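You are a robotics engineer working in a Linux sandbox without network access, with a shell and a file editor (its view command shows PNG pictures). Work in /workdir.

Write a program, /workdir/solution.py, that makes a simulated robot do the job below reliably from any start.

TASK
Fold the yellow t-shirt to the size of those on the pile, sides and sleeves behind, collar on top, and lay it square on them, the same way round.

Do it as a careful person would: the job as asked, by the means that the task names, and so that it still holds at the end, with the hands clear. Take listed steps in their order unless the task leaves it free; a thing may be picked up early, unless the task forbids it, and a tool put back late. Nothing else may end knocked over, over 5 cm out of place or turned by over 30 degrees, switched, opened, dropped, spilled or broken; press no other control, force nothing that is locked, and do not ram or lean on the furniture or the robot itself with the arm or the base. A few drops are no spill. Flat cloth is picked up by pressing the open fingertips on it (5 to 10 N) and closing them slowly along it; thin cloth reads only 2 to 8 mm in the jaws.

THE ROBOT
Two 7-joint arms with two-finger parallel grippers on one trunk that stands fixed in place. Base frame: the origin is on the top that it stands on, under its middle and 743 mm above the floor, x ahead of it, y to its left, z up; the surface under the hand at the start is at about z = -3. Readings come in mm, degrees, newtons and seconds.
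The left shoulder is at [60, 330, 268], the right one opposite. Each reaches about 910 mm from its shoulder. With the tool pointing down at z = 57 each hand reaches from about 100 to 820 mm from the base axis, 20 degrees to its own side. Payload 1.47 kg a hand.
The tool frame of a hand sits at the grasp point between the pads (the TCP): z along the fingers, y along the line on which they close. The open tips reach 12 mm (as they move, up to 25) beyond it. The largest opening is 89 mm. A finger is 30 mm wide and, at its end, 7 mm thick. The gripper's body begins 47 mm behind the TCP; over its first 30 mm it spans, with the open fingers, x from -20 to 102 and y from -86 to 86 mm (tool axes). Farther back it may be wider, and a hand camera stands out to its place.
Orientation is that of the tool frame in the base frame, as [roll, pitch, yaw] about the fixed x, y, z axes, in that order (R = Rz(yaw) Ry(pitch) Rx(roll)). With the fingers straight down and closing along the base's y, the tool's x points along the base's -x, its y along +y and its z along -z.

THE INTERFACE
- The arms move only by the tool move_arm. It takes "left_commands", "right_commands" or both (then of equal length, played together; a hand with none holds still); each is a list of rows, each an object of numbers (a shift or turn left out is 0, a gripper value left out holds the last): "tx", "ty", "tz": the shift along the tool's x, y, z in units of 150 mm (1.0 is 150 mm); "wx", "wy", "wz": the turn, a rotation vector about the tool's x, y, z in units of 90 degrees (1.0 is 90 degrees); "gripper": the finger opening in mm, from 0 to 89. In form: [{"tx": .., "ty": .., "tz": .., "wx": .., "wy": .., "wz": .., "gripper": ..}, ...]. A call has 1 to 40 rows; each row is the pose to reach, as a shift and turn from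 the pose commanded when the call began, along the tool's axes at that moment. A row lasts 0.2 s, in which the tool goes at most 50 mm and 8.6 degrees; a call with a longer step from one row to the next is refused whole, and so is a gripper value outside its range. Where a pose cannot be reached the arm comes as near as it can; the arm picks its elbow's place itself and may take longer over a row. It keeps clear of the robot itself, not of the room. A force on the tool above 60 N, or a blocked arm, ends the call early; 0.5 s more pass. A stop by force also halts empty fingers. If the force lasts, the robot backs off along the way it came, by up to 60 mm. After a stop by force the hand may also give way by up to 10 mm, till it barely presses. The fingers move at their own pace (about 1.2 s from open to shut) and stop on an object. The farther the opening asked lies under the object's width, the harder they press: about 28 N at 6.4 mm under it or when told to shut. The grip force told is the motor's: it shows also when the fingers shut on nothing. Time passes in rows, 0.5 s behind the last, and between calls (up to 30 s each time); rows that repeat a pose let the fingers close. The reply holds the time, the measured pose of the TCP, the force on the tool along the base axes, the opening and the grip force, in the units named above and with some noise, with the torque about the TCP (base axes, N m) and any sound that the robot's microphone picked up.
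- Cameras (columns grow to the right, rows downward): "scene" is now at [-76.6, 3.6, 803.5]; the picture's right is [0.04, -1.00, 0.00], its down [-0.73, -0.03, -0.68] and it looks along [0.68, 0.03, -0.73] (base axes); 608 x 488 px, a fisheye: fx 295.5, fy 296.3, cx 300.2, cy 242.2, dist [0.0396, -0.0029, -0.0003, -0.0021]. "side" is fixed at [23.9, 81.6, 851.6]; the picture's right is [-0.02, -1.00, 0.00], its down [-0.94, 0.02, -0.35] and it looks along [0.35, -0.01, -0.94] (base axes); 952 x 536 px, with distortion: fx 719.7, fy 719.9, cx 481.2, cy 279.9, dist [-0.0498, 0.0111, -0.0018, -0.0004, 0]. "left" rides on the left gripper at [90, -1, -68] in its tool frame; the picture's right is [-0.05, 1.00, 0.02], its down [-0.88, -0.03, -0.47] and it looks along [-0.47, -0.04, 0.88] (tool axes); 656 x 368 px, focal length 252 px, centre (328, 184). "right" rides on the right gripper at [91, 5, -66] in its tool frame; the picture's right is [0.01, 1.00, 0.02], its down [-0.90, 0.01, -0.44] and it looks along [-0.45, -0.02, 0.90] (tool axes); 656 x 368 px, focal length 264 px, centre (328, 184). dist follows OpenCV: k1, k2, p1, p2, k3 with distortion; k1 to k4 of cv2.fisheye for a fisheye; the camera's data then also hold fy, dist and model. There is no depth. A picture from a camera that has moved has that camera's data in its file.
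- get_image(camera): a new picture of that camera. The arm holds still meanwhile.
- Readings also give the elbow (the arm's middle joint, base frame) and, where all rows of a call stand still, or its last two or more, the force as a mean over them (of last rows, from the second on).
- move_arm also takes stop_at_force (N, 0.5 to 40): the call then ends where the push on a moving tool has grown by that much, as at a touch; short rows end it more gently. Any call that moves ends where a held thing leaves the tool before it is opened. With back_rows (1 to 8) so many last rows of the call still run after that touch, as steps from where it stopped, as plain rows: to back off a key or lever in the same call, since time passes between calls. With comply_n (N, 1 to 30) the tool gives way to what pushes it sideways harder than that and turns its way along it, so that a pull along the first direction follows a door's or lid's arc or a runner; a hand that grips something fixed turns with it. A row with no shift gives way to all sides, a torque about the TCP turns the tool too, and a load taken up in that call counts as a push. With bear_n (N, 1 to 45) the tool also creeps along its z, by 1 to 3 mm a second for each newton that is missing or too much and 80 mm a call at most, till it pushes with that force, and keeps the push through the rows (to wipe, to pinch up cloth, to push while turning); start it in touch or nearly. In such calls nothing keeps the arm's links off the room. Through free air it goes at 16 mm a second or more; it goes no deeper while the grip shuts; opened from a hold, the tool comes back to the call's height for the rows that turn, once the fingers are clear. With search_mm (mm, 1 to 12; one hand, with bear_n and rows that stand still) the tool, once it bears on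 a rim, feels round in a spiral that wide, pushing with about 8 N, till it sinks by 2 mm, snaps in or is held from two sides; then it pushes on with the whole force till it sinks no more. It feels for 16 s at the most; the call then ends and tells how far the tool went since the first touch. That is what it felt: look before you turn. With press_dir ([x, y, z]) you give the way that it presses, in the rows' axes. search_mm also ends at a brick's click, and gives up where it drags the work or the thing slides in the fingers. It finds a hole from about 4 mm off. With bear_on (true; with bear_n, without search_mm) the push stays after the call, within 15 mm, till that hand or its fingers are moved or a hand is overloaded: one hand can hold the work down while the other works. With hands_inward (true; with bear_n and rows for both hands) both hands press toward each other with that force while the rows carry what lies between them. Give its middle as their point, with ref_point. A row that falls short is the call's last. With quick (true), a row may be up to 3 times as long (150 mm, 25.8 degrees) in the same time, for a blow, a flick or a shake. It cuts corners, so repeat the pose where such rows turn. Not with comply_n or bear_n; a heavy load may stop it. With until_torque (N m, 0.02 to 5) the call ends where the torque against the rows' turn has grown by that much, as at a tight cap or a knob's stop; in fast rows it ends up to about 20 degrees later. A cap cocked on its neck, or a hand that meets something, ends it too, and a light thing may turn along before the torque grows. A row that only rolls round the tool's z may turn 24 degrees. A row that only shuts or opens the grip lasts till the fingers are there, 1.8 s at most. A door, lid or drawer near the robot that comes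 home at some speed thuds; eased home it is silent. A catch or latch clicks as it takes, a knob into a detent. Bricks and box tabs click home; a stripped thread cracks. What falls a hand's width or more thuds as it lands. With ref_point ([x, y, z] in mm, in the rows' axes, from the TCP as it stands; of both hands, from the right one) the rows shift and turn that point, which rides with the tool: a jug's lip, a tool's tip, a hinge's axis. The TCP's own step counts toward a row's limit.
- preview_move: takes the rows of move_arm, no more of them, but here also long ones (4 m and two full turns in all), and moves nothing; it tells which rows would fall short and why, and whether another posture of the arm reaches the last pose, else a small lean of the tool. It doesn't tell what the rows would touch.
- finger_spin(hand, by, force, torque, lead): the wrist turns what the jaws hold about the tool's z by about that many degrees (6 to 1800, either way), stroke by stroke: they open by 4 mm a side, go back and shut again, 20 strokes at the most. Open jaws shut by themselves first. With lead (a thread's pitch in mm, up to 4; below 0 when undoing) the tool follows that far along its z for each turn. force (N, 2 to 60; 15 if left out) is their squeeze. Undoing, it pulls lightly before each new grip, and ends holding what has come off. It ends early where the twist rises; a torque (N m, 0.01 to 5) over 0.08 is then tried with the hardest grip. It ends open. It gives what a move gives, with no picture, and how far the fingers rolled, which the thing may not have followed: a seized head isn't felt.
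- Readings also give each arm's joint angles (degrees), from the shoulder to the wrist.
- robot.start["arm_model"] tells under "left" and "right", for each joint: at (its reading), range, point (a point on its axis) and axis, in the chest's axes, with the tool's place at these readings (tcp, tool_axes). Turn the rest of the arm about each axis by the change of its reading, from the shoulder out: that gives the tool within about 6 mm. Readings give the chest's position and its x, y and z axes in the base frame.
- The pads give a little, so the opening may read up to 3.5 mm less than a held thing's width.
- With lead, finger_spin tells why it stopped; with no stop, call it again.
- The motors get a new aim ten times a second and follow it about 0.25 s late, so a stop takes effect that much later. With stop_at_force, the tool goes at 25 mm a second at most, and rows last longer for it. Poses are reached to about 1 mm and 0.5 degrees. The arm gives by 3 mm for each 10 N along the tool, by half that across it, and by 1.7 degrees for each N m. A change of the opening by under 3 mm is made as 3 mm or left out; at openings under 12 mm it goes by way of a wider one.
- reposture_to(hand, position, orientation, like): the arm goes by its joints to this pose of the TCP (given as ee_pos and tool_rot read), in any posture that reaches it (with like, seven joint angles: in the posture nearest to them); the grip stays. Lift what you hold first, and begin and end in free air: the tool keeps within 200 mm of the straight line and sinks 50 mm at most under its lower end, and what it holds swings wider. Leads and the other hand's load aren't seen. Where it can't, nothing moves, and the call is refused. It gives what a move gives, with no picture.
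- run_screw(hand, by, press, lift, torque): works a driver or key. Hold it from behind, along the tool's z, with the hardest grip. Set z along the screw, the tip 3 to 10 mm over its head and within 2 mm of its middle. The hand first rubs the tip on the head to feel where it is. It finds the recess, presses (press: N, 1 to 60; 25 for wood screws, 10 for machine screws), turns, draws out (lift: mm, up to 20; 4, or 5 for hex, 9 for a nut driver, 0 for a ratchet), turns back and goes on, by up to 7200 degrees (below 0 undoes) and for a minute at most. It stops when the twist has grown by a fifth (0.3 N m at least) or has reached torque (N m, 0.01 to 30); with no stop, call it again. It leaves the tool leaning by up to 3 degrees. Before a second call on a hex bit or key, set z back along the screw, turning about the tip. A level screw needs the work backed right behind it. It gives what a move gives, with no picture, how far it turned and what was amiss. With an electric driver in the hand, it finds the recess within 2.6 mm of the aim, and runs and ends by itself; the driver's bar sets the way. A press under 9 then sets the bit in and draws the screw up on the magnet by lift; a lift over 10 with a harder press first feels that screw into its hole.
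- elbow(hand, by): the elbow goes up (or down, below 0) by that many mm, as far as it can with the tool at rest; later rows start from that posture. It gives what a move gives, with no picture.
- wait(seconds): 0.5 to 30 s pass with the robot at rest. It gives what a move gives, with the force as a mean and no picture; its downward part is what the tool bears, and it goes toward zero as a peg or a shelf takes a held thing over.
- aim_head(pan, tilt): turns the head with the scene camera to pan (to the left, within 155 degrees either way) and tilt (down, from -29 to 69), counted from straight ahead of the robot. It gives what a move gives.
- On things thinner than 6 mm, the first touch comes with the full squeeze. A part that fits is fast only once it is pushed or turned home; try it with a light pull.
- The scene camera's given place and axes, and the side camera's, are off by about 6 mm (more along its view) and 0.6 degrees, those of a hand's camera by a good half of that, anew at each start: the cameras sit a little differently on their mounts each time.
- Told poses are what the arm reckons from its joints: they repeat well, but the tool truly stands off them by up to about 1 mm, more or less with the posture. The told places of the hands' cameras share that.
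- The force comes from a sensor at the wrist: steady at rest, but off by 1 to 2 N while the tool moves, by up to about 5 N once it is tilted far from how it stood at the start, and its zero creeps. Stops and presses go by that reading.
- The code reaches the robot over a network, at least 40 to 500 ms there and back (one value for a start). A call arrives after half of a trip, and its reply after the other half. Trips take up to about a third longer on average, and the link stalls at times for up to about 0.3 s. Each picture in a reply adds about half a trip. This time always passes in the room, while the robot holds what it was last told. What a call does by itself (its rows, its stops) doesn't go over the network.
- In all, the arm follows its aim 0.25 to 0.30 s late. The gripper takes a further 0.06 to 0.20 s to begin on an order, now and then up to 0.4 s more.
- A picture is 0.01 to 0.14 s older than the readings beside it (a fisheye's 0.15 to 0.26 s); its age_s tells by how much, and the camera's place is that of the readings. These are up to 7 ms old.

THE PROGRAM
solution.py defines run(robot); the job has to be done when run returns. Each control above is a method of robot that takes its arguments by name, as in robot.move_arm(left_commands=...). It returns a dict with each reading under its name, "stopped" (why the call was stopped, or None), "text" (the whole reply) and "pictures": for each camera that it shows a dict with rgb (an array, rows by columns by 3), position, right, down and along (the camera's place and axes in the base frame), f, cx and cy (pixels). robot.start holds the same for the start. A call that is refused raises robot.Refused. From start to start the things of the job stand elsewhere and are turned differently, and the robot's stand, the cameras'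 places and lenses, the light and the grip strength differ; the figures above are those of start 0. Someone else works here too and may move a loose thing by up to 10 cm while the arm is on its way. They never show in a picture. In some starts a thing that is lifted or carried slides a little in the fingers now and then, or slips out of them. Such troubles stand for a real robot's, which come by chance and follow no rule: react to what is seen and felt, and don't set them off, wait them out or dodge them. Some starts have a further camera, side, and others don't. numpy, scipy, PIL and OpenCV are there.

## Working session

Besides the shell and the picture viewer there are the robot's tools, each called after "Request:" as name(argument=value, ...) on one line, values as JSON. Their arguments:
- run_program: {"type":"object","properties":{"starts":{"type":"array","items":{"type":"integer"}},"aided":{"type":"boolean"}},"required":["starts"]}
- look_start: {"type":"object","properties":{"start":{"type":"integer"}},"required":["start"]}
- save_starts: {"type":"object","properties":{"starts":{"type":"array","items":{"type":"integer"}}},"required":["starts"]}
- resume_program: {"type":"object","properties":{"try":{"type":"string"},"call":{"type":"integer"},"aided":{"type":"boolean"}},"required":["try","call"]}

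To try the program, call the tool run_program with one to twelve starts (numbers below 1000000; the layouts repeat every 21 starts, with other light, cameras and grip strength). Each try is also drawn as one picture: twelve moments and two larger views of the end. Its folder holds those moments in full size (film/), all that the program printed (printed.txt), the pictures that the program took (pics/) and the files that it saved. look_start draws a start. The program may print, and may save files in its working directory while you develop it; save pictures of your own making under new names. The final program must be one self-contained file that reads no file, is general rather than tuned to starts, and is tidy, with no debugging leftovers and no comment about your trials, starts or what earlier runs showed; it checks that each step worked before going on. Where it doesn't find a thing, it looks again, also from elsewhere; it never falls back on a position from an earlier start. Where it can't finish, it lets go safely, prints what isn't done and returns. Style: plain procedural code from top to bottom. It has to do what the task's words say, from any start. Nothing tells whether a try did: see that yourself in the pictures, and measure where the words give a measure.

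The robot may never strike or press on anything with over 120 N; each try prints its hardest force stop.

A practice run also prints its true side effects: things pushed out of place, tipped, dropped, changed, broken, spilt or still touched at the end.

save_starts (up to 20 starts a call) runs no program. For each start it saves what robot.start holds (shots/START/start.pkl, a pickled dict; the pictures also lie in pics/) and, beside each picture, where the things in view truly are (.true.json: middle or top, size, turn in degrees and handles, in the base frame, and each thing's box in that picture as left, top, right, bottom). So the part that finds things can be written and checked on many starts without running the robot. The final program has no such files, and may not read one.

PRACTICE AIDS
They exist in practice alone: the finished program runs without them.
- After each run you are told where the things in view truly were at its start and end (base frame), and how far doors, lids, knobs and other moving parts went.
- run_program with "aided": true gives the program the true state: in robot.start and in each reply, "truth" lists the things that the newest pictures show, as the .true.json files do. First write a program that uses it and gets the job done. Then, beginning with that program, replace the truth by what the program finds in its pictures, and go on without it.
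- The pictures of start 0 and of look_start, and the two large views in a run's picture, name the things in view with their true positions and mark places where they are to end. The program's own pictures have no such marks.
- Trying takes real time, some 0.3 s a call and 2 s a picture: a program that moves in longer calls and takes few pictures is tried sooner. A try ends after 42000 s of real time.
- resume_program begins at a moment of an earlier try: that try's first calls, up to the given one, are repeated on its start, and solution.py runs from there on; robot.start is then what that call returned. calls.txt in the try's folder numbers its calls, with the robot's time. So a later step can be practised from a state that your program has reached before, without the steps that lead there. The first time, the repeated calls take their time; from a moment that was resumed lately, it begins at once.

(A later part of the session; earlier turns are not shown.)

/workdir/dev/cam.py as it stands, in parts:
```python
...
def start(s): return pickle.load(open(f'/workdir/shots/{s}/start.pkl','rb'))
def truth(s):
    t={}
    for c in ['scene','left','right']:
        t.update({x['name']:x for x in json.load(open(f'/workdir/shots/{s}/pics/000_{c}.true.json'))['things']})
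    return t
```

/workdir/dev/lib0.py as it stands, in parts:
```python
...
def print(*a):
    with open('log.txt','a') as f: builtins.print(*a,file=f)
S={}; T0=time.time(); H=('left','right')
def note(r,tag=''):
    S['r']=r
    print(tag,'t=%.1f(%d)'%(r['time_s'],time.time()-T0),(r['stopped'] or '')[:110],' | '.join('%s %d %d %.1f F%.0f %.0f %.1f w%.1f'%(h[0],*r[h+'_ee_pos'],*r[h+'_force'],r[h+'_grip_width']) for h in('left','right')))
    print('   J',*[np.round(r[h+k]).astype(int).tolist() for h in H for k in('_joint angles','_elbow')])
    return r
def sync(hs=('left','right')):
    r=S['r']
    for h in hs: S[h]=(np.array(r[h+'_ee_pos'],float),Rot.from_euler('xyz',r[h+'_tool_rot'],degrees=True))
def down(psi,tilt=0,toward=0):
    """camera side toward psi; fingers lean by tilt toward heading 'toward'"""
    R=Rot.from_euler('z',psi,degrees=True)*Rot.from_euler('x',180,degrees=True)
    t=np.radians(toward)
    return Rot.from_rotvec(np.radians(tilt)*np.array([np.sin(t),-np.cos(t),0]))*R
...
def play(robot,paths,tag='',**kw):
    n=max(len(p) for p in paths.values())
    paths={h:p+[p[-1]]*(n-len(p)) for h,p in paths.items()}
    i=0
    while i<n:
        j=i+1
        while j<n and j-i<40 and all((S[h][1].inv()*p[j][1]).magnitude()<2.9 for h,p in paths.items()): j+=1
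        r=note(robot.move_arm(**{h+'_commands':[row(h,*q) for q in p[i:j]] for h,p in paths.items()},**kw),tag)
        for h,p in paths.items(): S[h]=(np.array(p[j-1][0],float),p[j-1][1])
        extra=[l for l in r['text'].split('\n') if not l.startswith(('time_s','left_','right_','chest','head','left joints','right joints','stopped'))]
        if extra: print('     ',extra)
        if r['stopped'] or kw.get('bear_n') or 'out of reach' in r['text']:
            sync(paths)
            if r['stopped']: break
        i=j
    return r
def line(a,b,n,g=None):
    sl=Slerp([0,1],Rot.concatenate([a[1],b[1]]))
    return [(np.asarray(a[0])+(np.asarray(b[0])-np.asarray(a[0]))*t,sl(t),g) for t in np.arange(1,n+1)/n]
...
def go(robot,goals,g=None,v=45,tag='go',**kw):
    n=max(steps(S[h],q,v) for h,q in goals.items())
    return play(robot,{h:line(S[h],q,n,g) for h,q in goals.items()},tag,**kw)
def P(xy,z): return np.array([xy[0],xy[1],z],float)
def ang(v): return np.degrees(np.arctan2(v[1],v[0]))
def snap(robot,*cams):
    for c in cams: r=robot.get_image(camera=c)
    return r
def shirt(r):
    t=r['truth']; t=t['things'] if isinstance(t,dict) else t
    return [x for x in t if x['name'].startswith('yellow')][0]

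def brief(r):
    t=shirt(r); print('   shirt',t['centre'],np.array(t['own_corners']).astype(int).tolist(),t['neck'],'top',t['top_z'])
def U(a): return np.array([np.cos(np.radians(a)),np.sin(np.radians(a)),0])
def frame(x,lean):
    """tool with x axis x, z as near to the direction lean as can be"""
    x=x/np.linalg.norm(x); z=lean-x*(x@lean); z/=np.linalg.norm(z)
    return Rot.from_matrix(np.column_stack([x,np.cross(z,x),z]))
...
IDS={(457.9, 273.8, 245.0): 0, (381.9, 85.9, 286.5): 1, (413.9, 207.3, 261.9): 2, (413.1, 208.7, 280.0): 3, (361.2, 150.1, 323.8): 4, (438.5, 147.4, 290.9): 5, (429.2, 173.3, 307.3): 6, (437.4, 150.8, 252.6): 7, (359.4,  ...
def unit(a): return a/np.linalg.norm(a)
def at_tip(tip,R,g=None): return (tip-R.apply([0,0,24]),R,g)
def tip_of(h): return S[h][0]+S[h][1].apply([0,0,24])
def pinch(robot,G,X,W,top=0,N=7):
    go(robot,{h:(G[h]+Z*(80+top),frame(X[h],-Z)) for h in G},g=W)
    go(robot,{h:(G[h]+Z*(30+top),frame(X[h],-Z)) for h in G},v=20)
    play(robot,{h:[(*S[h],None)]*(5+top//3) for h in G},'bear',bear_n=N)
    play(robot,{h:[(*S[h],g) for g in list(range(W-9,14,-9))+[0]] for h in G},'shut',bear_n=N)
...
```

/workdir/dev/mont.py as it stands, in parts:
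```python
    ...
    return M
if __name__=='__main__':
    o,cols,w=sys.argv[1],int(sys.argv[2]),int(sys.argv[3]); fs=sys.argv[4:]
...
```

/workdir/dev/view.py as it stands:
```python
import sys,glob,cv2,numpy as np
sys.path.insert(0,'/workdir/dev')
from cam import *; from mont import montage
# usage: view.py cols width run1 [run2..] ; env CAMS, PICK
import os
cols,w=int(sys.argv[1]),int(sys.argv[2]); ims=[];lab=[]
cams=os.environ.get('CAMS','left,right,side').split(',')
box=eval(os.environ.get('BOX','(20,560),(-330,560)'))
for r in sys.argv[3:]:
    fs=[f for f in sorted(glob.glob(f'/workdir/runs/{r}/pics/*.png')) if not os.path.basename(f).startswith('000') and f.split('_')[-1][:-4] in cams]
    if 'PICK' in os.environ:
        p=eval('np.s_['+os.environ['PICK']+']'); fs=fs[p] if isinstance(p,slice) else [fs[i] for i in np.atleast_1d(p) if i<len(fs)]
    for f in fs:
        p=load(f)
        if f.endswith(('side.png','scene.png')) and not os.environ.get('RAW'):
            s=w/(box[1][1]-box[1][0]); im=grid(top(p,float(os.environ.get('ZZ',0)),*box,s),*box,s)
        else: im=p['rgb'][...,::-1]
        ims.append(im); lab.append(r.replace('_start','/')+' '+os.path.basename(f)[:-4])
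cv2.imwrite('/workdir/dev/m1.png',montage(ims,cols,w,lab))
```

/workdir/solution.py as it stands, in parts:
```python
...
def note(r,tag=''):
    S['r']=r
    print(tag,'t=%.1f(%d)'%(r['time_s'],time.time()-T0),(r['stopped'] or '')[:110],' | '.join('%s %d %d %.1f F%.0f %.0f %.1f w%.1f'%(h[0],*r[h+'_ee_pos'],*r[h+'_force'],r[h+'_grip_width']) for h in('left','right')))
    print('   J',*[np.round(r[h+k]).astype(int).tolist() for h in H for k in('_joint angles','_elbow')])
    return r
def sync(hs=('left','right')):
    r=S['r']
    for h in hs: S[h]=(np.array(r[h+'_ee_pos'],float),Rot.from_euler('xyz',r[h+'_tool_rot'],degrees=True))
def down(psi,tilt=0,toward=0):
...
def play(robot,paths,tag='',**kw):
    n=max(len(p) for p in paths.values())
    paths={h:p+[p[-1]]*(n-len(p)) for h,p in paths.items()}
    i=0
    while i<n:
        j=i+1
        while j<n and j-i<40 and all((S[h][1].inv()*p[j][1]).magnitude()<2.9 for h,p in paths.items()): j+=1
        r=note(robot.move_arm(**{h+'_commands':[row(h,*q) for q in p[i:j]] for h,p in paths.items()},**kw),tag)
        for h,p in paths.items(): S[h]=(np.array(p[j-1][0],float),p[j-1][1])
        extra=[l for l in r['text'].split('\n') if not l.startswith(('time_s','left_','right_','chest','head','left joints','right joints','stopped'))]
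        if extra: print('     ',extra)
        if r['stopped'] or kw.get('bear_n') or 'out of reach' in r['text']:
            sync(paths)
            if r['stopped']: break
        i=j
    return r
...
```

View /workdir/dev/m1.png

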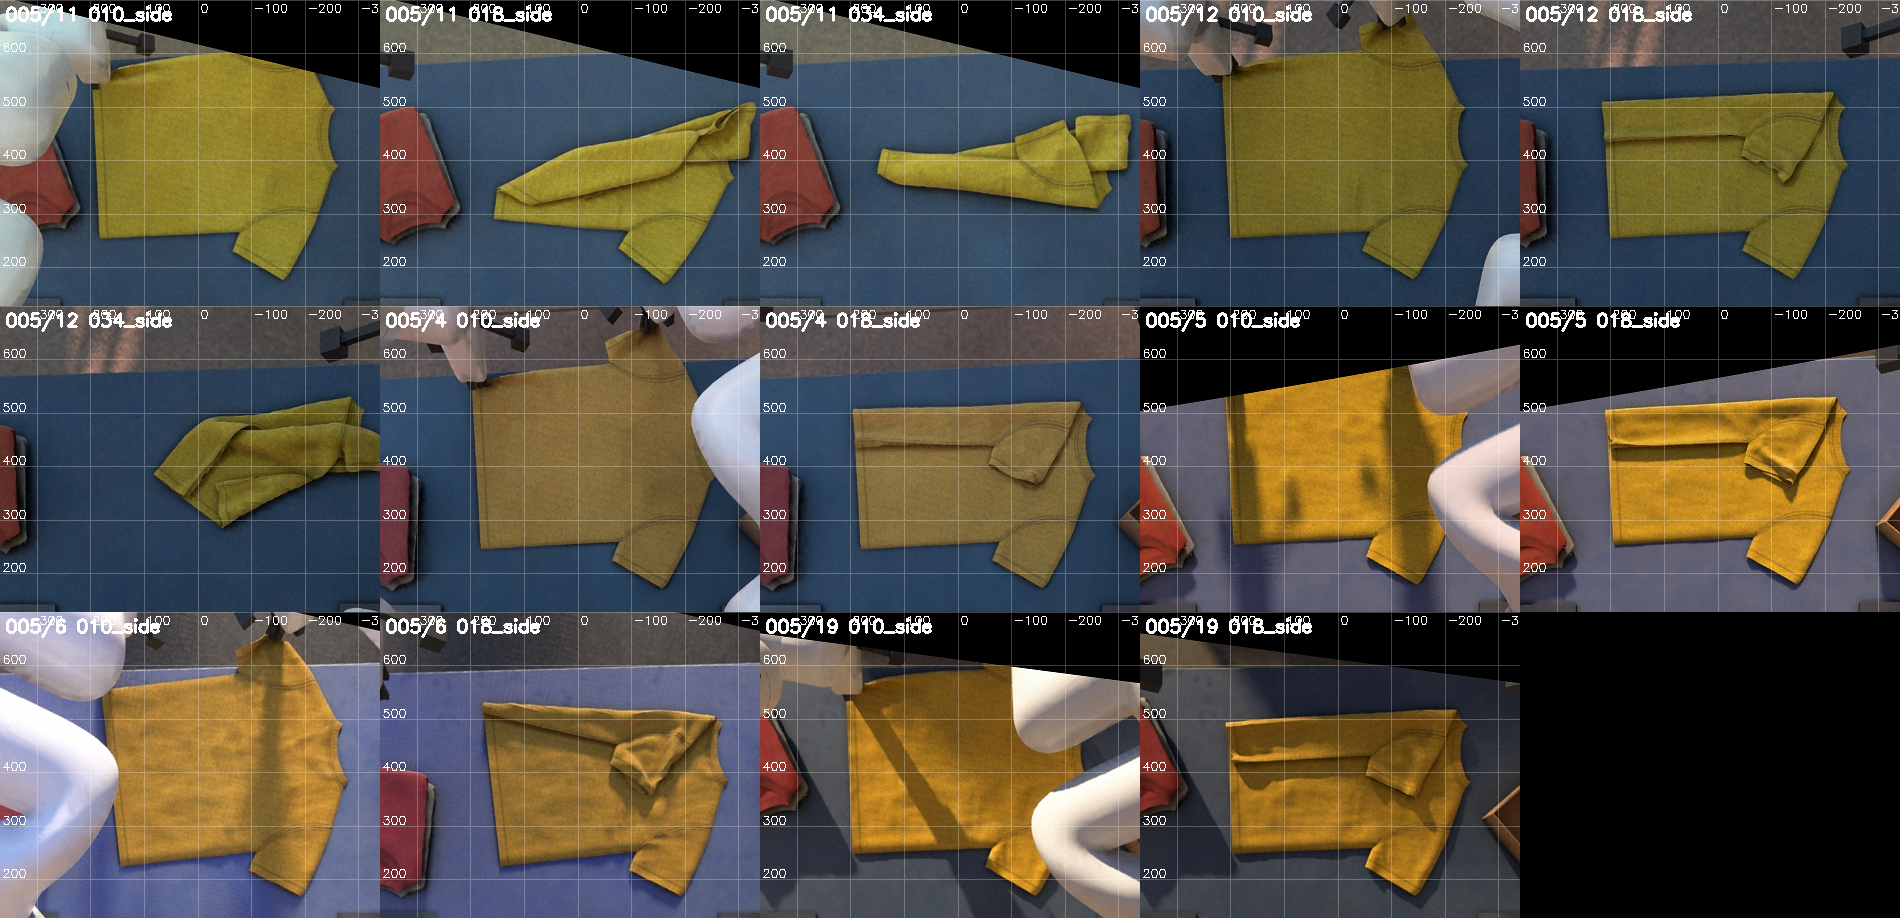

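```bash
cd /workdir/dev; cat > kin.py <<'E'
import numpy as np, cv2
from scipy.spatial.transform import Rotation as Rot
from cam import start
M=start(0)['arm_model']
def fk(h,q):
    m=M[h]; R=np.eye(3); t=np.array([0,0,268.]); pts=[]; ax=[]
    for p,a,at,qi in zip(m['point'],m['axis'],m['at'],q):
        p=np.array(p); pts.append(R@p+t); ax.append(R@a)
        Q=cv2.Rodrigues(np.radians(qi-at)*np.array(a))[0]
        t=t+R@(p-Q@p); R=R@Q
    return R@np.array(m['tcp'])+t, R@np.array(m['tool_axes']).T, np.array(pts), np.array(ax)
def ik(h,q,p,R,w=np.ones(7),it=30):
    q=np.array(q,float); rg=np.array(M[h]['range']); R=R.as_matrix()
    for i in range(it):
        t,Q,pts,ax=fk(h,q)
        e=np.r_[(p-t)/1000,cv2.Rodrigues(R@Q.T)[0].ravel()*.3]
        if np.abs(e).max()<2e-4: break
        J=np.vstack([np.cross(ax,t-pts).T/1000,ax.T*.3])*w
        d=w*(J.T@np.linalg.solve(J@J.T+1e-4*np.eye(6),e)); d*=min(1,.3/np.abs(d).max())
        q=np.clip(q+np.degrees(d),rg[:,0],rg[:,1])
    return q,np.linalg.norm(e)*1000,pts
E
cat > fake.py <<'E'
"""kinematic stand-in for the robot: min-norm IK, no cloth"""
import numpy as np, runpy, sys, os, copy
from kin import *; from cam import truth
class Fake:
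    class Refused(Exception): pass
    def __init__(s,n):
        s.start=start(n); s.tr=list(truth(n).values()); s.start['truth']=s.tr
        s.q={h:np.array(s.start[h+'_joint angles']) for h in('left','right')}
        s.c={h:(np.array(s.start[h+'_ee_pos']),Rot.from_euler('xyz',s.start[h+'_tool_rot'],degrees=True)) for h in s.q}
        s.z=truth(n)['yellow t-shirt']['centre'][2]+24
    def rep(s,text=''):
        r=dict(s.start); r['text']=text
        for h,q in s.q.items():
            t,Q,pts,_=fk(h,q); r[h+'_ee_pos']=t; r[h+'_tool_rot']=Rot.from_matrix(Q).as_euler('xyz',degrees=True); r[h+'_joint angles']=q; r[h+'_elbow']=pts[3]; r[h+'_grip_width']=4
        return r
    def move_arm(s,**kw):
        text=''
        for h in s.q:
            p0,R0=s.c[h]; mx=1e9; err=0
            for w in kw.get(h+'_commands',[]):
                p=p0+R0.apply([150*w[k] for k in('tx','ty','tz')]); R=R0*Rot.from_rotvec([90*w[k] for k in('wx','wy','wz')],degrees=True)
                if np.linalg.norm(p-s.c[h][0])>50.5 or (R.inv()*s.c[h][1]).magnitude()>np.radians(8.65): text+='STEP TOO LONG\n'
                if kw.get('bear_n'): p[2]=s.z
                s.q[h],e,pts=ik(h,s.q[h],p,R); s.c[h]=(p,R); mx=min(mx,pts[3][0],pts[2][0]); err=max(err,e)
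            if mx<-40 or err>2: text+='%s min elbow x %d err %.0f\n'%(h,mx,err)
        return s.rep(text.strip() or 'time_s')
    def reposture_to(s,hand,position,orientation,like=None):
        s.c[hand]=(np.array(position),Rot.from_euler('xyz',orientation,degrees=True)); s.q[hand],e,_=ik(hand,like,*s.c[hand]); return s.rep('time_s')
    def __getattr__(s,k): return lambda **kw: s.rep('time_s')
if __name__=='__main__':
    if os.path.exists('log.txt'): os.remove('log.txt')
    runpy.run_path(sys.argv[2] if len(sys.argv)>2 else '../solution.py')['run'](Fake(int(sys.argv[1])))
E
python3 fake.py 5; grep -E "^   J" log.txt | head -14
```

```text
   J [48, -12, -20, 118, -4, 73, -151] [65, 352, 565] [63, -38, -37, 130, -22, 82, -145] [21, -475, 525]
   J [41, 2, -16, 144, 1, 34, -61] [115, 301, 559] [64, 25, -43, 120, 24, 44, -120] [162, -202, 517]
   J [40, 11, -14, 145, 6, 25, -65] [148, 273, 547] [60, 31, -38, 120, 31, 38, -124] [181, -183, 496]
   J [40, 11, -14, 145, 7, 25, -66] [151, 270, 545] [60, 32, -37, 120, 31, 38, -124] [183, -181, 495]
   J [40, 11, -14, 145, 7, 25, -66] [151, 270, 545] [60, 32, -37, 120, 31, 38, -124] [183, -181, 495]
   J [41, 10, -15, 145, 6, 26, -65] [145, 275, 548] [61, 31, -38, 120, 30, 39, -124] [180, -184, 498]
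   J [29, 28, -14, 116, 11, 37, -79] [227, 251, 501] [43, 53, -34, 81, 32, 56, -122] [269, -173, 410]
   J [62, 11, -36, 149, -128, 19, 70] [134, 257, 547] [129, 45, -67, 155, 34, 8, -30] [-40, -128, 462]
   J [62, 10, -36, 149, -127, 19, 67] [131, 263, 549] [130, 45, -69, 156, 34, 9, -30] [-44, -131, 464]
   J [65, 2, -37, 156, -120, 23, 60] [111, 295, 559] [142, 45, -75, 160, 35, 13, -27] [-80, -156, 465]
   J [78, -27, -47, 134, -21, 67, -46] [77, 439, 545] [160, 24, -139, 134, 17, 66, -80] [-7, -268, 551]
   J [68, -39, -49, 129, -29, 80, -58] [39, 491, 517] [154, 26, -154, 130, 11, 73, -96] [-5, -272, 553]
   J [72, -39, -36, 149, -24, 66, -37] [44, 485, 522] [166, 44, -134, 147, 33, 70, -59] [-105, -251, 503]
   J [85, -47, -13, 181, -13, 46, 0] [57, 510, 505] [175, 118, -106, 181, 80, 134, -17] [-200, -257, 144]
```

```bash
cd /workdir; grep -v "^   J" runs/005_start11/log.txt | sed -n 10,15p | cut -c1-170;  grep -v "^   J" runs/005_start12/log.txt | sed -n 22,28p | cut -c1-170; ls runs/005_start11/film runs/005_start12/film | tr '\n' ' '; CAMS=side BOX="(330,560),(-280,230)" PICK=1 python3 dev/view.py 2 900 005_start{12,4,5,19}
```

```text
arc t=23.4(199)  l 438 181 26.4 F0 0 -0.8 w2.4 | r 393 -123 27.5 F0 -0 0.7 w4.4
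open t=24.9(212)  l 438 180 32.0 F-0 -0 -0.1 w17.6 | r 393 -123 32.3 F0 -0 0.2 w18.0
go t=26.4(222)  l 408 178 42.2 F0 0 -0.3 w17.6 | r 364 -125 42.5 F1 0 0.3 w18.4
go t=28.4(234)  l 397 169 227.1 F-0 0 -0.1 w17.6 | r 400 -170 227.8 F0 0 0.2 w18.4
go t=29.9(243)  l 418 300 278.4 F-0 0 -0.2 w17.6 | r 420 -300 276.9 F0 1 0.0 w18.4
   shirt [373.0, -107.0, 6.0] [[291, 165, 0], [330, 1, 12], [486, -310, 29], [179, -162, -2]] [423.0, -269.0, -3.0] top 59.0
arc t=46.0(446)  l 389 185 26.6 F0 0 0.0 w2.3 | r 459 -103 28.3 F0 -1 0.3 w2.3
open t=47.0(455)  l 389 185 31.0 F0 0 -0.7 w17.5 | r 459 -103 32.2 F-0 -0 0.1 w18.5
go t=48.5(465)  l 419 185 41.4 F-0 0 -0.8 w17.5 | r 490 -103 42.7 F-0 -0 -0.1 w18.5
go t=50.5(478)  l 399 170 226.8 F0 0 0.0 w17.5 | r 399 -169 227.0 F-0 0 -0.2 w18.5
go t=52.1(487)  l 418 300 276.4 F0 -0 -0.2 w17.5 | r 419 -300 277.3 F0 0 -0.1 w18.5
   shirt [421.0, -160.0, 7.0] [[354, -35, 2], [338, 23, 11], [447, -254, 8], [398, -358, -6]] [445.0, -307.0, -5.0] top 50.0
go t=56.4(496)  l 349 499 277.8 F0 0 0.1 w17.5 | r 419 49 196.8 F-0 -0 -0.2 w18.5
runs/005_start11/film: 00_0s.png 01_6s.png 02_23s.png 03_28s.png 04_36s.png 05_45s.png 06_56s.png 07_57s.png 08_75s.png 09_75s.png 10_90s.png 11_91s.png  runs/005_start12/film: 00_0s.png 01_6s.png 02_20s.png 03_26s.png 04_32s.png 05_41s.png 06_52s.png 07_52s.png 08_74s.png 09_74s.png 10_88s.png 11_91s.png 
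```

View /workdir/dev/m1.png

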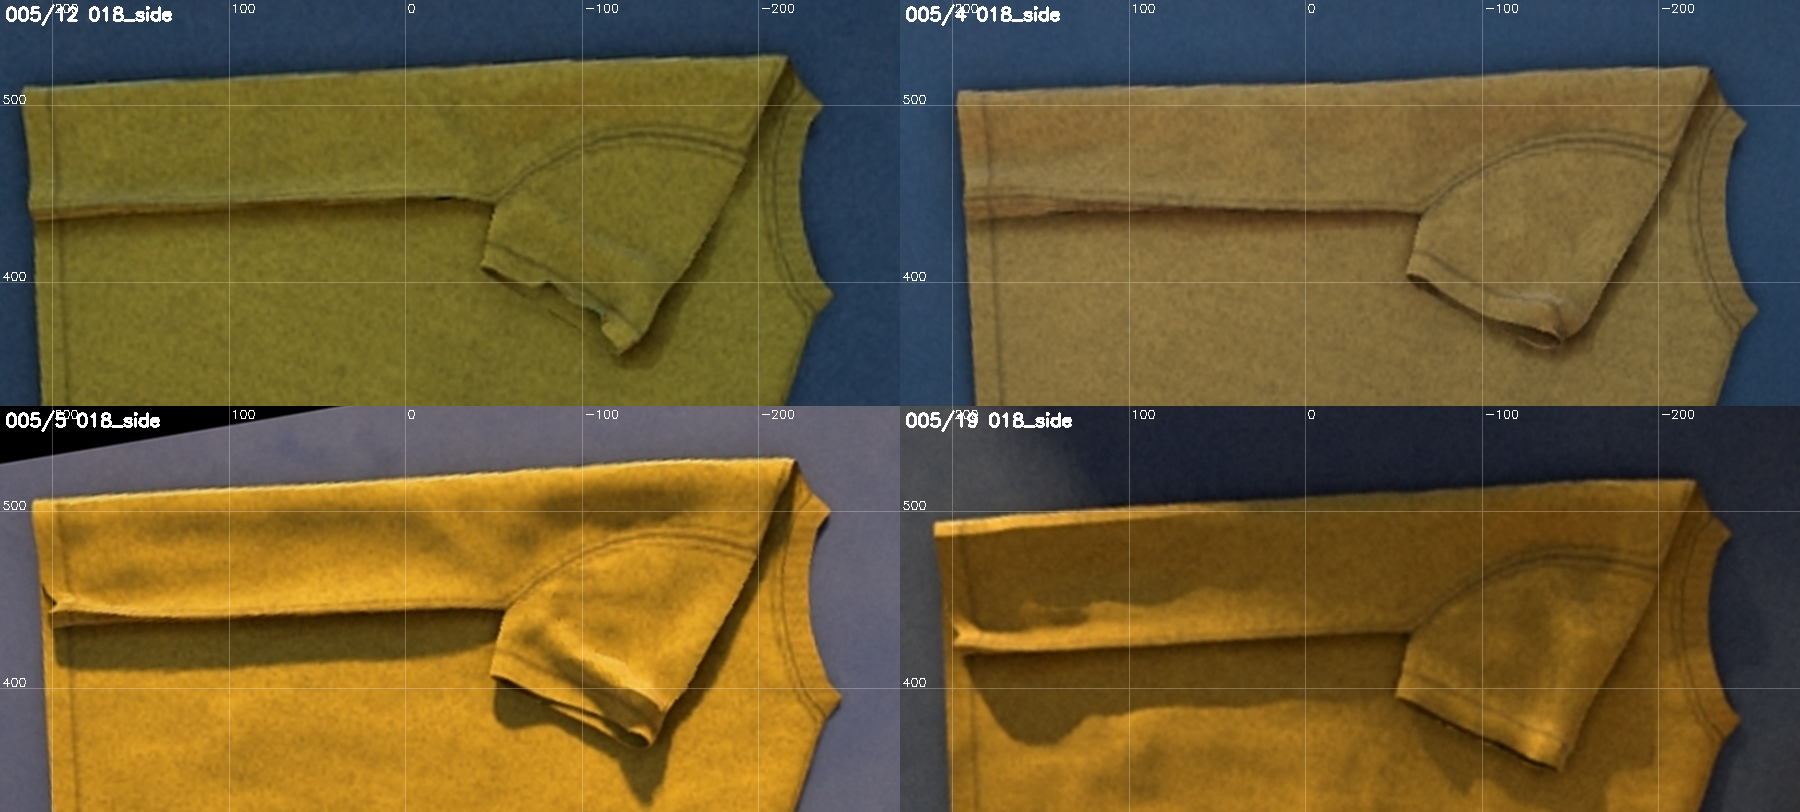

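```bash
cd /workdir; python3 - <<'E'
s=open('dev/lib0.py').read()
s=s[:s.index('def pinch(')]
s=s.replace("            if r['stopped']: break","            if r['stopped'] and 'blocked' in r['stopped']: raise SystemError('blocked')\n            if r['stopped']: break")
s+='''
def pinch(robot,G,X,W,top=0,N=7,inward=None,step=4):
    go(robot,{h:(G[h]+Z*(80+top),frame(X[h],-Z)) for h in G},g=W)
    snap(robot,*G)
    go(robot,{h:(G[h]+Z*(29+top),frame(X[h],-Z)) for h in G},v=20)
    play(robot,{h:[(*S[h],None)]*(4+top//3) for h in G},'bear',bear_n=N)
    ws=list(range(W-step,11,-step))+[0,0,0]
    r=play(robot,{h:[(S[h][0]+(inward[h]*(W-g)/2 if inward else 0),S[h][1],g) for g in ws] for h in G},'shut',bear_n=N)
    if r['stopped']: play(robot,{h:[(*S[h],0)] for h in G},'shut2',bear_n=N)
def side_fold(robot,o,u,v,sg,L,tilt,f0,f1,goal=None,along=30,rel=36):
    W=L+10
    n=v*sg
    cuff=unit(91*u+56*n); nc=unit(91*n-56*u)
    edge={'left':(o+u*17+n*166,n),'right':(o+u*340+n*261-cuff*along,nc)}
    X={'left':u,'right':-cuff}
    pinch(robot,{h:e-m*(L-W/2) for h,(e,m) in edge.items()},X,W,inward={h:-m for h,(e,m) in edge.items()})
    brief(snap(robot,'left','right'))
    M={h:np.array([(e-m*L-o)@u,(e-m*L-o)@n]) for h,(e,m) in edge.items()}
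    if goal:
        o,u,v=goal; n=v*sg; X={'left':u,'right':-unit(91*u+56*n)}
        a={h:(S[h][0]+Z*8,S[h][1],None) for h in H}
        play(robot,{h:[a[h]]+line(a[h],at_tip(o+u*M[h][0]+n*M[h][1]+Z*10,frame(X[h],-Z)),10) for h in H},'pull')
    a=unit(u*440+n*(f1-f0)); b=unit(n-a*(a@n)); o2=o+n*f0
    def arc(h,n_):
        d=o+u*M[h][0]+n*M[h][1]-o2; uu,vv=d@a,d@b
        out=[]
        for t in np.linspace(0,np.pi,n_+1)[1:]:
            r=vv-6*t/np.pi
            tip=o2+a*uu+b*r*np.cos(t)+Z*(5+r*np.sin(t)*.85+10*t/np.pi)
            k=np.radians(tilt)*np.clip((t-np.radians(50))/np.radians(110),0,1)
            x=Rot.from_rotvec(a*t*sg).apply(X[h]); x[2]=0
            out.append(at_tip(tip,frame(x,-Z*np.cos(k)+b*np.sin(k))))
        return out
    play(robot,{h:arc(h,16) for h in H},'arc')
    play(robot,{h:[(S[h][0]+Z*4-b*d,S[h][1],rel) for d in (0,6,12,18,24)]+[(S[h][0]+Z*(4+d)-b*(24+min(d,20)),S[h][1],rel) for d in (5,10,20,40,70)] for h in H},'open')
    brief(snap(robot,'left','right'))
    return o
def true_frame(r,z0=None):
    t=shirt(r); c=np.array(t['own_corners']); c[:,2]=t['centre'][2]-2
    o=(c[0]+c[1])/2; v=unit(c[1]-c[0]); return o,np.cross(v,Z),v
LOOK={'left':(P((470,230),290),down(0)),'right':(P((470,-230),290),down(0))}
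def home(robot,hs=H):
    for h in hs:
        note(robot.reposture_to(hand=h,position=LOOK[h][0].tolist(),orientation=LOOK[h][1].as_euler('xyz',degrees=True).tolist(),like=[10,-15,4,118,1,77,13]),'home'); sync([h])
def park(robot):
    go(robot,LOOK); home(robot)
    brief(snap(robot,'left','right','side','scene'))
'''
open('dev/lib0.py','w').write(s)
E
cat > dev/e3.py <<'E'
def run(robot):
    try: run2(robot)
    except Exception as e: builtins.print(repr(e))
def run2(robot):
    note(robot.start); sync()
    sid=IDS[tuple(robot.start['left_ee_pos'])]
    L,tilt,along,B,t2,f0={5:(28,0,30,35,30,84),6:(28,0,22,45,0,84),11:(30,15,30,45,30,80),19:(25,0,30,35,0,80),12:(32,0,30,55,20,88),4:(30,15,22,25,20,84)}[sid]
    o,u,v=true_frame(robot.start); brief(robot.start); z0=o[2]
    robot.aim_head(pan=0,tilt=62); snap(robot,'scene')
    home(robot); snap(robot,'left','right','scene')
    th=np.clip(ang(v),-3,3); v2=U(th); u2=np.cross(v2,Z)
    mid=o+u*225; mid[0]=440; mid[1]=max(mid[1],-25); o2=mid-u2*225
    side_fold(robot,o,u,v,1,L,tilt,f0,102,(o2,u2,v2),along)
    park(robot); r=robot.wait(seconds=.5)
    c=np.array(shirt(r)['own_corners']); c[:,2]=z0
    u=U(ang(c[3]-c[0])+np.degrees(np.arctan2(252-166.5,345.5))); v=np.cross(Z,u); o=c[0]+v*166.5
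    if type(robot).__name__=='Fake': o,u,v=o2,u2,v2
    print('frame',o,ang(v),'planned',o2,th)
    o=side_fold(robot,o,u,v,-1,L,tilt,f0,102,None,along)
    park(robot)
    W=B+12
    go(robot,{'left':(P((350,500),280),down(20)),'right':(P((440,50),200),down(0))})
    pinch(robot,{'right':o+u*(B-W/2)},{'right':v},W,top=12,inward={'right':u})
    r=snap(robot,'right','scene'); brief(r)
    neck=np.array(shirt(r)['neck']); end=(neck-o)@u-12-B
    c=(B+end)/2; rad=(end-B)/2
    path=[]
    for t in np.linspace(0,np.pi,25)[1:]:
        k=np.radians(t2)*np.clip((t-np.radians(70))/np.radians(100),0,1)
        path.append(at_tip(o+u*(c-rad*np.cos(t))+Z*(5+rad*np.sin(t)*.92+26*t/np.pi),frame(v,-Z*np.cos(k)-u*np.sin(k))))
    play(robot,{'right':path[:12]},'arc'); snap(robot,'left','right')
    play(robot,{'right':path[12:]},'arc'); snap(robot,'right')
    h='right'
    play(robot,{h:[(S[h][0]+Z*4+u*d,S[h][1],50) for d in (0,6,12,18,24)]+[(S[h][0]+Z*(4+d)+u*(24+min(d,20)),S[h][1],50) for d in (5,10,20,40,70)]},'open')
    snap(robot,'right')
    park(robot)
E
cat dev/lib0.py dev/e3.py > solution.py; cd dev; python3 fake.py 5; grep -E -B2 "elbow|STEP" log.txt | cut -c1-150; grep "^   J" log.txt | sed -n '4~4p'
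```

```text
go t=0.0(0)  l 272 174 73.0 F0 0 0.0 w4.0 | r 207 -131 73.0 F0 0 0.0 w4.0
   J [33, -24, 4, 169, 3, 35, -53] [-2, 367, 557] [40, -29, 17, 172, 13, 37, -17] [-25, -383, 548]
      ['left min elbow x -55 err 0', 'right min elbow x -75 err 0']
--
arc t=0.0(0)  l 391 176 32.0 F0 0 0.0 w4.0 | r 466 -137 32.0 F0 0 0.0 w4.0
   J [28, 4, -3, 151, 0, 25, -67] [127, 298, 556] [30, 16, -4, 133, 2, 31, -96] [177, -268, 534]
      ['right min elbow x -47 err 0']
--
go t=0.0(0)  l 350 499 280.0 F0 0 0.0 w4.0 | r 439 49 200.0 F0 0 0.0 w4.0
   J [-8, -29, -18, 134, -9, 74, -2] [-42, 332, 548] [26, 15, 21, 104, -6, 62, 49] [163, -259, 538]
      ['left min elbow x -82 err 0']
--
go t=0.0(0)  l 469 230 290.0 F0 0 0.0 w4.0 | r 470 -229 290.0 F0 0 0.0 w4.0
   J [10, -11, 4, 118, 1, 73, 13] [55, 327, 566] [2, -11, 10, 118, 2, 73, 12] [54, -321, 566]
      ['left min elbow x -82 err 0']
   J [20, 2, 5, 144, 0, 34, -60] [116, 305, 559] [14, 19, 10, 121, -5, 41, -99] [197, -287, 529]
   J [13, 28, 2, 116, -2, 37, -70] [238, 286, 502] [14, 48, 7, 81, -6, 51, -102] [302, -262, 427]
   J [10, -11, 4, 118, 1, 73, 13] [55, 327, 566] [12, -11, 1, 118, 0, 73, 14] [56, -330, 566]
   J [33, -9, 4, 171, 2, 19, -52] [61, 324, 566] [39, -13, 19, 174, 13, 19, -16] [36, -327, 565]
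   J [17, -11, -3, 118, -1, 73, 14] [57, 334, 566] [25, -11, -10, 118, -2, 73, 15] [59, -341, 566]
   J [-8, -29, -18, 134, -9, 74, -2] [-42, 332, 548] [40, 43, 20, 82, -16, 58, 60] [228, -165, 450]
   J [-8, -29, -18, 134, -9, 74, -2] [-42, 332, 548] [16, 2, 21, 119, 5, 56, 31] [113, -295, 559]
   J [10, -11, 4, 118, 1, 73, 13] [55, 327, 566] [2, -11, 10, 118, 2, 73, 12] [54, -321, 566]
```

```bash
cd /workdir/dev; python3 - <<'E'
from kin import *
import re
for s in (4,5,6,19):
    L=open(f'../runs/005_start{s}/log.txt').read().split('\n')
    i=[k for k,l in enumerate(L) if 'blocked' in l][0]
    q=eval(re.findall(r'\[.*?\]',L[i+1])[2]); print(s,q,fk('right',q)[2][2:4].round().tolist())
for s in range(40):
    d=start(s); print([int(fk(h,d[h+'_joint angles'])[2][2][0]) for h in('left','right')],end='')
E
sed -i "s/P((350,500),280),down(20)/P((430,420),280),down(20)/" e3.py; cat lib0.py e3.py > ../solution.py
```

```text
4 [158, 53, -124, 152, 45, 73, -65] [[-157.0, -242.0, 444.0], [-124.0, -209.0, 468.0]]
5 [160, 54, -122, 154, 47, 72, -64] [[-163.0, -249.0, 440.0], [-132.0, -213.0, 463.0]]
6 [159, 52, -126, 151, 42, 73, -66] [[-156.0, -247.0, 448.0], [-123.0, -214.0, 473.0]]
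19 [152, 63, -122, 150, 50, 82, -70] [[-171.0, -207.0, 401.0], [-138.0, -174.0, 426.0]]
[53, 6][8, -10][15, 2][13, 87][-11, 25][19, -22][28, -15][20, 27][-26, -3][23, 35][3, 51][34, 69][-24, 139][9, 10][16, 13][17, 36][-8, 61][-32, 7][23, 18][-1, 21][-6, 19][15, -7][14, 15][-2, 7][45, 31][17, 22][41, -32][31, 118][5, -7][29, -4][54, 5][28, 11][30, 76][27, 78][21, 4][-6, 70][14, 40][11, -21][-1, 132][42, 11]
```

Request:
run_program(starts=[4,5,6,11,12,19], aided=true)

```text
start 4: the program ran to its end; ended at 95 s after 69 calls; force stops 0; side effects: none; picture: runs/006_start4/film.png
truly, at the start (base frame, mm): yellow t-shirt middle [279.0, -59.0, -6.0], its own corners (two of the hem, then the upper outer ends) [[101.0, 164.0, -6.0], [434.0, 181.0, -6.0], [537.0, -161.0, -5.0], [33.0, -186.0, -5.0]], the middle of its top edge [289.0, -261.0, -6.0], 100% lying open; folded red t-shirt middle [289.0, 400.0, 23.0], turned 86.0 degrees; folded grey t-shirt middle [278.0, 403.0, 2.0], turned 83.0 degrees; shallow box middle [322.0, -472.0, 22.0], turned 45.0 degrees
truly, at the end (base frame, mm): yellow t-shirt middle [438.0, -102.0, 7.0], its own corners (two of the hem, then the upper outer ends) [[389.0, -97.0, 45.0], [461.0, -203.0, 17.0], [381.0, -144.0, -2.0], [494.0, -147.0, 2.0]], the middle of its top edge [440.0, -225.0, -6.0], 28% lying open; folded red t-shirt middle [289.0, 400.0, 23.0], turned 86.0 degrees; folded grey t-shirt middle [278.0, 403.0, 2.0], turned 83.0 degrees; shallow box middle [322.0, -472.0, 22.0], turned 45.0 degrees

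start 5: the program ran to its end; ended at 94 s after 69 calls; force stops 0; side effects: none; picture: runs/006_start5/film.png
truly, at the start (base frame, mm): yellow t-shirt middle [276.0, -64.0, -5.0], its own corners (two of the hem, then the upper outer ends) [[93.0, 155.0, -5.0], [425.0, 180.0, -5.0], [536.0, -159.0, -4.0], [33.0, -196.0, -4.0]], the middle of its top edge [291.0, -266.0, -5.0], 100% lying open; shallow box middle [321.0, -473.0, 23.0], turned 50.0 degrees; folded red t-shirt middle [292.0, 389.0, 24.0], turned 116.0 degrees; folded grey t-shirt middle [284.0, 381.0, 3.0], turned 114.0 degrees
truly, at the end (base frame, mm): yellow t-shirt middle [441.0, -117.0, 6.0], its own corners (two of the hem, then the upper outer ends) [[438.0, -223.0, -3.0], [469.0, -219.0, -2.0], [377.0, -144.0, 1.0], [498.0, -152.0, 6.0]], the middle of its top edge [443.0, -228.0, -5.0], 26% lying open; folded red t-shirt middle [292.0, 389.0, 24.0], turned 116.0 degrees; folded grey t-shirt middle [284.0, 381.0, 3.0], turned 114.0 degrees; shallow box middle [321.0, -473.0, 23.0], turned 50.0 degrees

start 6: the program ran to its end; ended at 86 s after 69 calls; force stops 0; side effects: none; picture: runs/006_start6/film.png
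truly, at the start (base frame, mm): yellow t-shirt middle [289.0, -36.0, 0.0], its own corners (two of the hem, then the upper outer ends) [[133.0, 202.0, 0.0], [465.0, 188.0, 0.0], [536.0, -161.0, 1.0], [32.0, -140.0, 1.0]], the middle of its top edge [281.0, -239.0, 0.0], 100% lying open; folded red t-shirt middle [289.0, 369.0, 29.0], turned 83.0 degrees; folded grey t-shirt middle [279.0, 372.0, 8.0], turned 81.0 degrees; shallow box middle [324.0, -490.0, 28.0], turned 98.0 degrees
truly, at the end (base frame, mm): yellow t-shirt middle [430.0, -115.0, 10.0], its own corners (two of the hem, then the upper outer ends) [[403.0, -223.0, 4.0], [445.0, -225.0, 5.0], [378.0, -143.0, 3.0], [473.0, -142.0, 8.0]], the middle of its top edge [422.0, -225.0, 0.0], 27% lying open; folded red t-shirt middle [289.0, 369.0, 29.0], turned 83.0 degrees; folded grey t-shirt middle [279.0, 372.0, 8.0], turned 81.0 degrees; shallow box middle [324.0, -490.0, 28.0], turned 98.0 degrees

start 11: the program ran to its end; ended at 87 s after 69 calls; force stops 0; side effects: none; picture: runs/006_start11/film.png
truly, at the start (base frame, mm): yellow t-shirt middle [296.0, -49.0, -2.0], its own corners (two of the hem, then the upper outer ends) [[112.0, 169.0, -2.0], [444.0, 195.0, -2.0], [557.0, -144.0, -1.0], [54.0, -183.0, -1.0]], the middle of its top edge [312.0, -251.0, -2.0], 100% lying open; folded red t-shirt middle [364.0, 346.0, 27.0], turned 110.0 degrees; folded grey t-shirt middle [356.0, 334.0, 6.0], turned 107.0 degrees; shallow box middle [273.0, -520.0, 26.0], turned 101.0 degrees
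truly, at the end (base frame, mm): yellow t-shirt middle [445.0, -108.0, 10.0], its own corners (two of the hem, then the upper outer ends) [[431.0, -213.0, 0.0], [472.0, -204.0, 6.0], [392.0, -147.0, 5.0], [509.0, -143.0, 10.0]], the middle of its top edge [445.0, -224.0, -2.0], 28% lying open; folded red t-shirt middle [364.0, 346.0, 27.0], turned 110.0 degrees; folded grey t-shirt middle [356.0, 334.0, 6.0], turned 107.0 degrees; shallow box middle [273.0, -520.0, 26.0], turned 101.0 degrees

start 12: the program ran to its end; ended at 88 s after 69 calls; force stops 0; side effects: none; picture: runs/006_start12/film.png
truly, at the start (base frame, mm): yellow t-shirt middle [297.0, -25.0, -4.0], its own corners (two of the hem, then the upper outer ends) [[99.0, 181.0, -5.0], [429.0, 228.0, -4.0], [563.0, -103.0, -4.0], [63.0, -174.0, -4.0]], the middle of its top edge [325.0, -225.0, -5.0], 100% lying open; folded red t-shirt middle [353.0, 407.0, 25.0], turned 90.0 degrees; folded grey t-shirt middle [343.0, 406.0, 3.0], turned 88.0 degrees; shallow box middle [287.0, -521.0, 23.0], turned 81.0 degrees
truly, at the end (base frame, mm): yellow t-shirt middle [440.0, -106.0, 7.0], its own corners (two of the hem, then the upper outer ends) [[420.0, -218.0, -2.0], [469.0, -205.0, 6.0], [392.0, -134.0, 2.0], [495.0, -136.0, 6.0]], the middle of its top edge [442.0, -218.0, -5.0], 26% lying open; folded red t-shirt middle [353.0, 407.0, 25.0], turned 90.0 degrees; folded grey t-shirt middle [343.0, 406.0, 3.0], turned 88.0 degrees; shallow box middle [287.0, -521.0, 23.0], turned 81.0 degrees

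start 19: the program ran to its end; ended at 81 s after 69 calls; force stops 0; side effects: none; picture: runs/006_start19/film.png
truly, at the start (base frame, mm): yellow t-shirt middle [280.0, -68.0, -1.0], its own corners (two of the hem, then the upper outer ends) [[84.0, 139.0, -2.0], [414.0, 184.0, -1.0], [545.0, -148.0, 0.0], [45.0, -215.0, 0.0]], the middle of its top edge [307.0, -269.0, -2.0], 100% lying open; shallow box middle [330.0, -453.0, 27.0], turned 41.0 degrees; folded red t-shirt middle [416.0, 399.0, 28.0], turned 115.0 degrees; folded grey t-shirt middle [409.0, 392.0, 7.0], turned 112.0 degrees
truly, at the end (base frame, mm): yellow t-shirt middle [436.0, -117.0, 12.0], its own corners (two of the hem, then the upper outer ends) [[443.0, -227.0, 23.0], [418.0, -204.0, 18.0], [371.0, -163.0, 15.0], [514.0, -152.0, 20.0]], the middle of its top edge [447.0, -232.0, -2.0], 25% lying open; folded red t-shirt middle [416.0, 399.0, 28.0], turned 115.0 degrees; folded grey t-shirt middle [409.0, 392.0, 7.0], turned 112.0 degrees; shallow box middle [330.0, -453.0, 27.0], turned 41.0 degrees
```

```bash
cd /workdir; for s in 4 5 6 11 12 19; do echo == $s $(grep -E "^shut|^pull|^arc" runs/006_start$s/log.txt | sed -E 's/^(\w+).* w([0-9.]+) \|.* w([0-9.]+)/\1 \2\/\3/'); grep -E "reach|stopped" runs/006_start$s/log.txt | cut -c1-150; done;  CAMS=side BOX="(320,570),(-280,240)" PICK=1:3 python3 dev/view.py 4 480 006_start{4,5,6,11,12,19}
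```

```text
== 4 shut 3.6/3.6 pull 3.6/3.6 arc 3.1/3.1 shut 2.9/3.6 arc 2.9/3.1 shut 36.0/2.4 arc 36.0/2.4 arc 36.0/2.4
== 5 shut 3.6/3.3 pull 3.6/2.6 arc 3.6/2.6 shut 2.6/3.3 arc 2.6/3.3 shut 36.0/4.3 arc 36.0/4.0 arc 36.0/4.0
== 6 shut 4.1/3.5 pull 4.1/3.5 arc 4.1/3.5 shut 3.5/4.1 arc 3.5/3.5 shut 35.6/5.1 arc 35.6/5.1 arc 35.6/5.1
== 11 shut 3.2/3.2 pull 3.2/3.2 arc 3.2/3.2 shut 4.4/3.6 arc 4.0/3.6 shut 36.0/4.0 arc 36.0/4.0 arc 36.0/4.0
== 12 shut 4.3/3.6 pull 4.3/3.6 arc 4.3/3.6 shut 4.3/3.6 arc 4.3/3.6 shut 36.3/6.9 arc 36.3/6.3 arc 36.3/5.9
== 19 shut 2.8/2.5 pull 2.8/1.9 arc 2.8/1.9 shut 2.8/3.7 arc 2.8/2.8 shut 35.6/3.7 arc 35.6/3.7 arc 35.6/3.7
```

View /workdir/dev/m1.png

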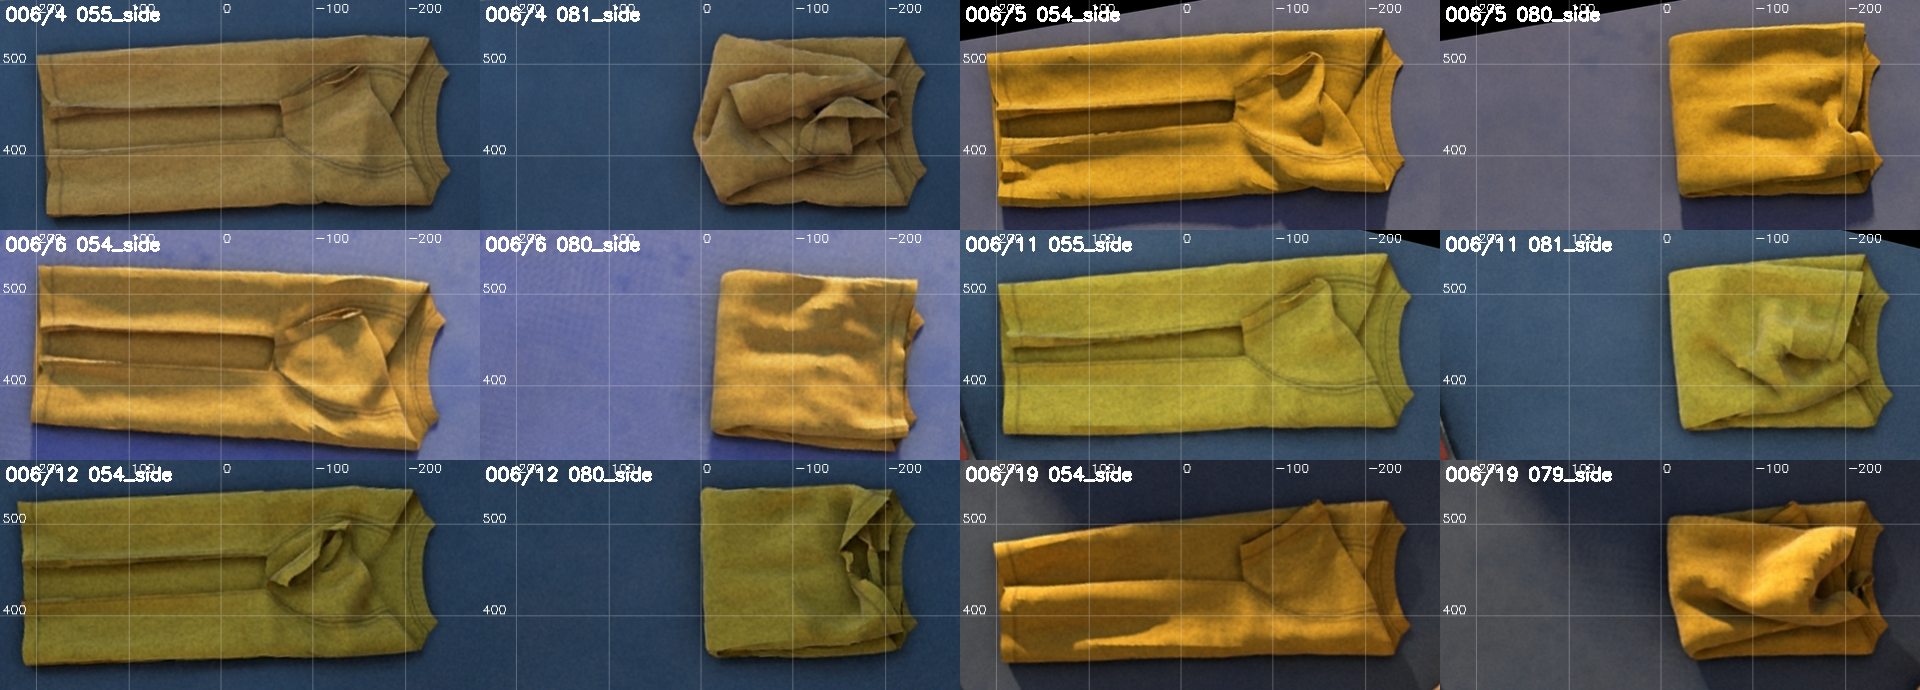

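```bash
cd /workdir; CAMS=left,right PICK=-8:-3 python3 dev/view.py 5 384 006_start{6,11,19,12}; tail -7 runs/006_start6/calls.txt
```

```text
63 82.4 s move_arm
64 84.1 s reposture_to
65 84.9 s reposture_to
66 85.0 s get_image
67 85.2 s get_image
68 85.4 s get_image
69 85.6 s get_image
```

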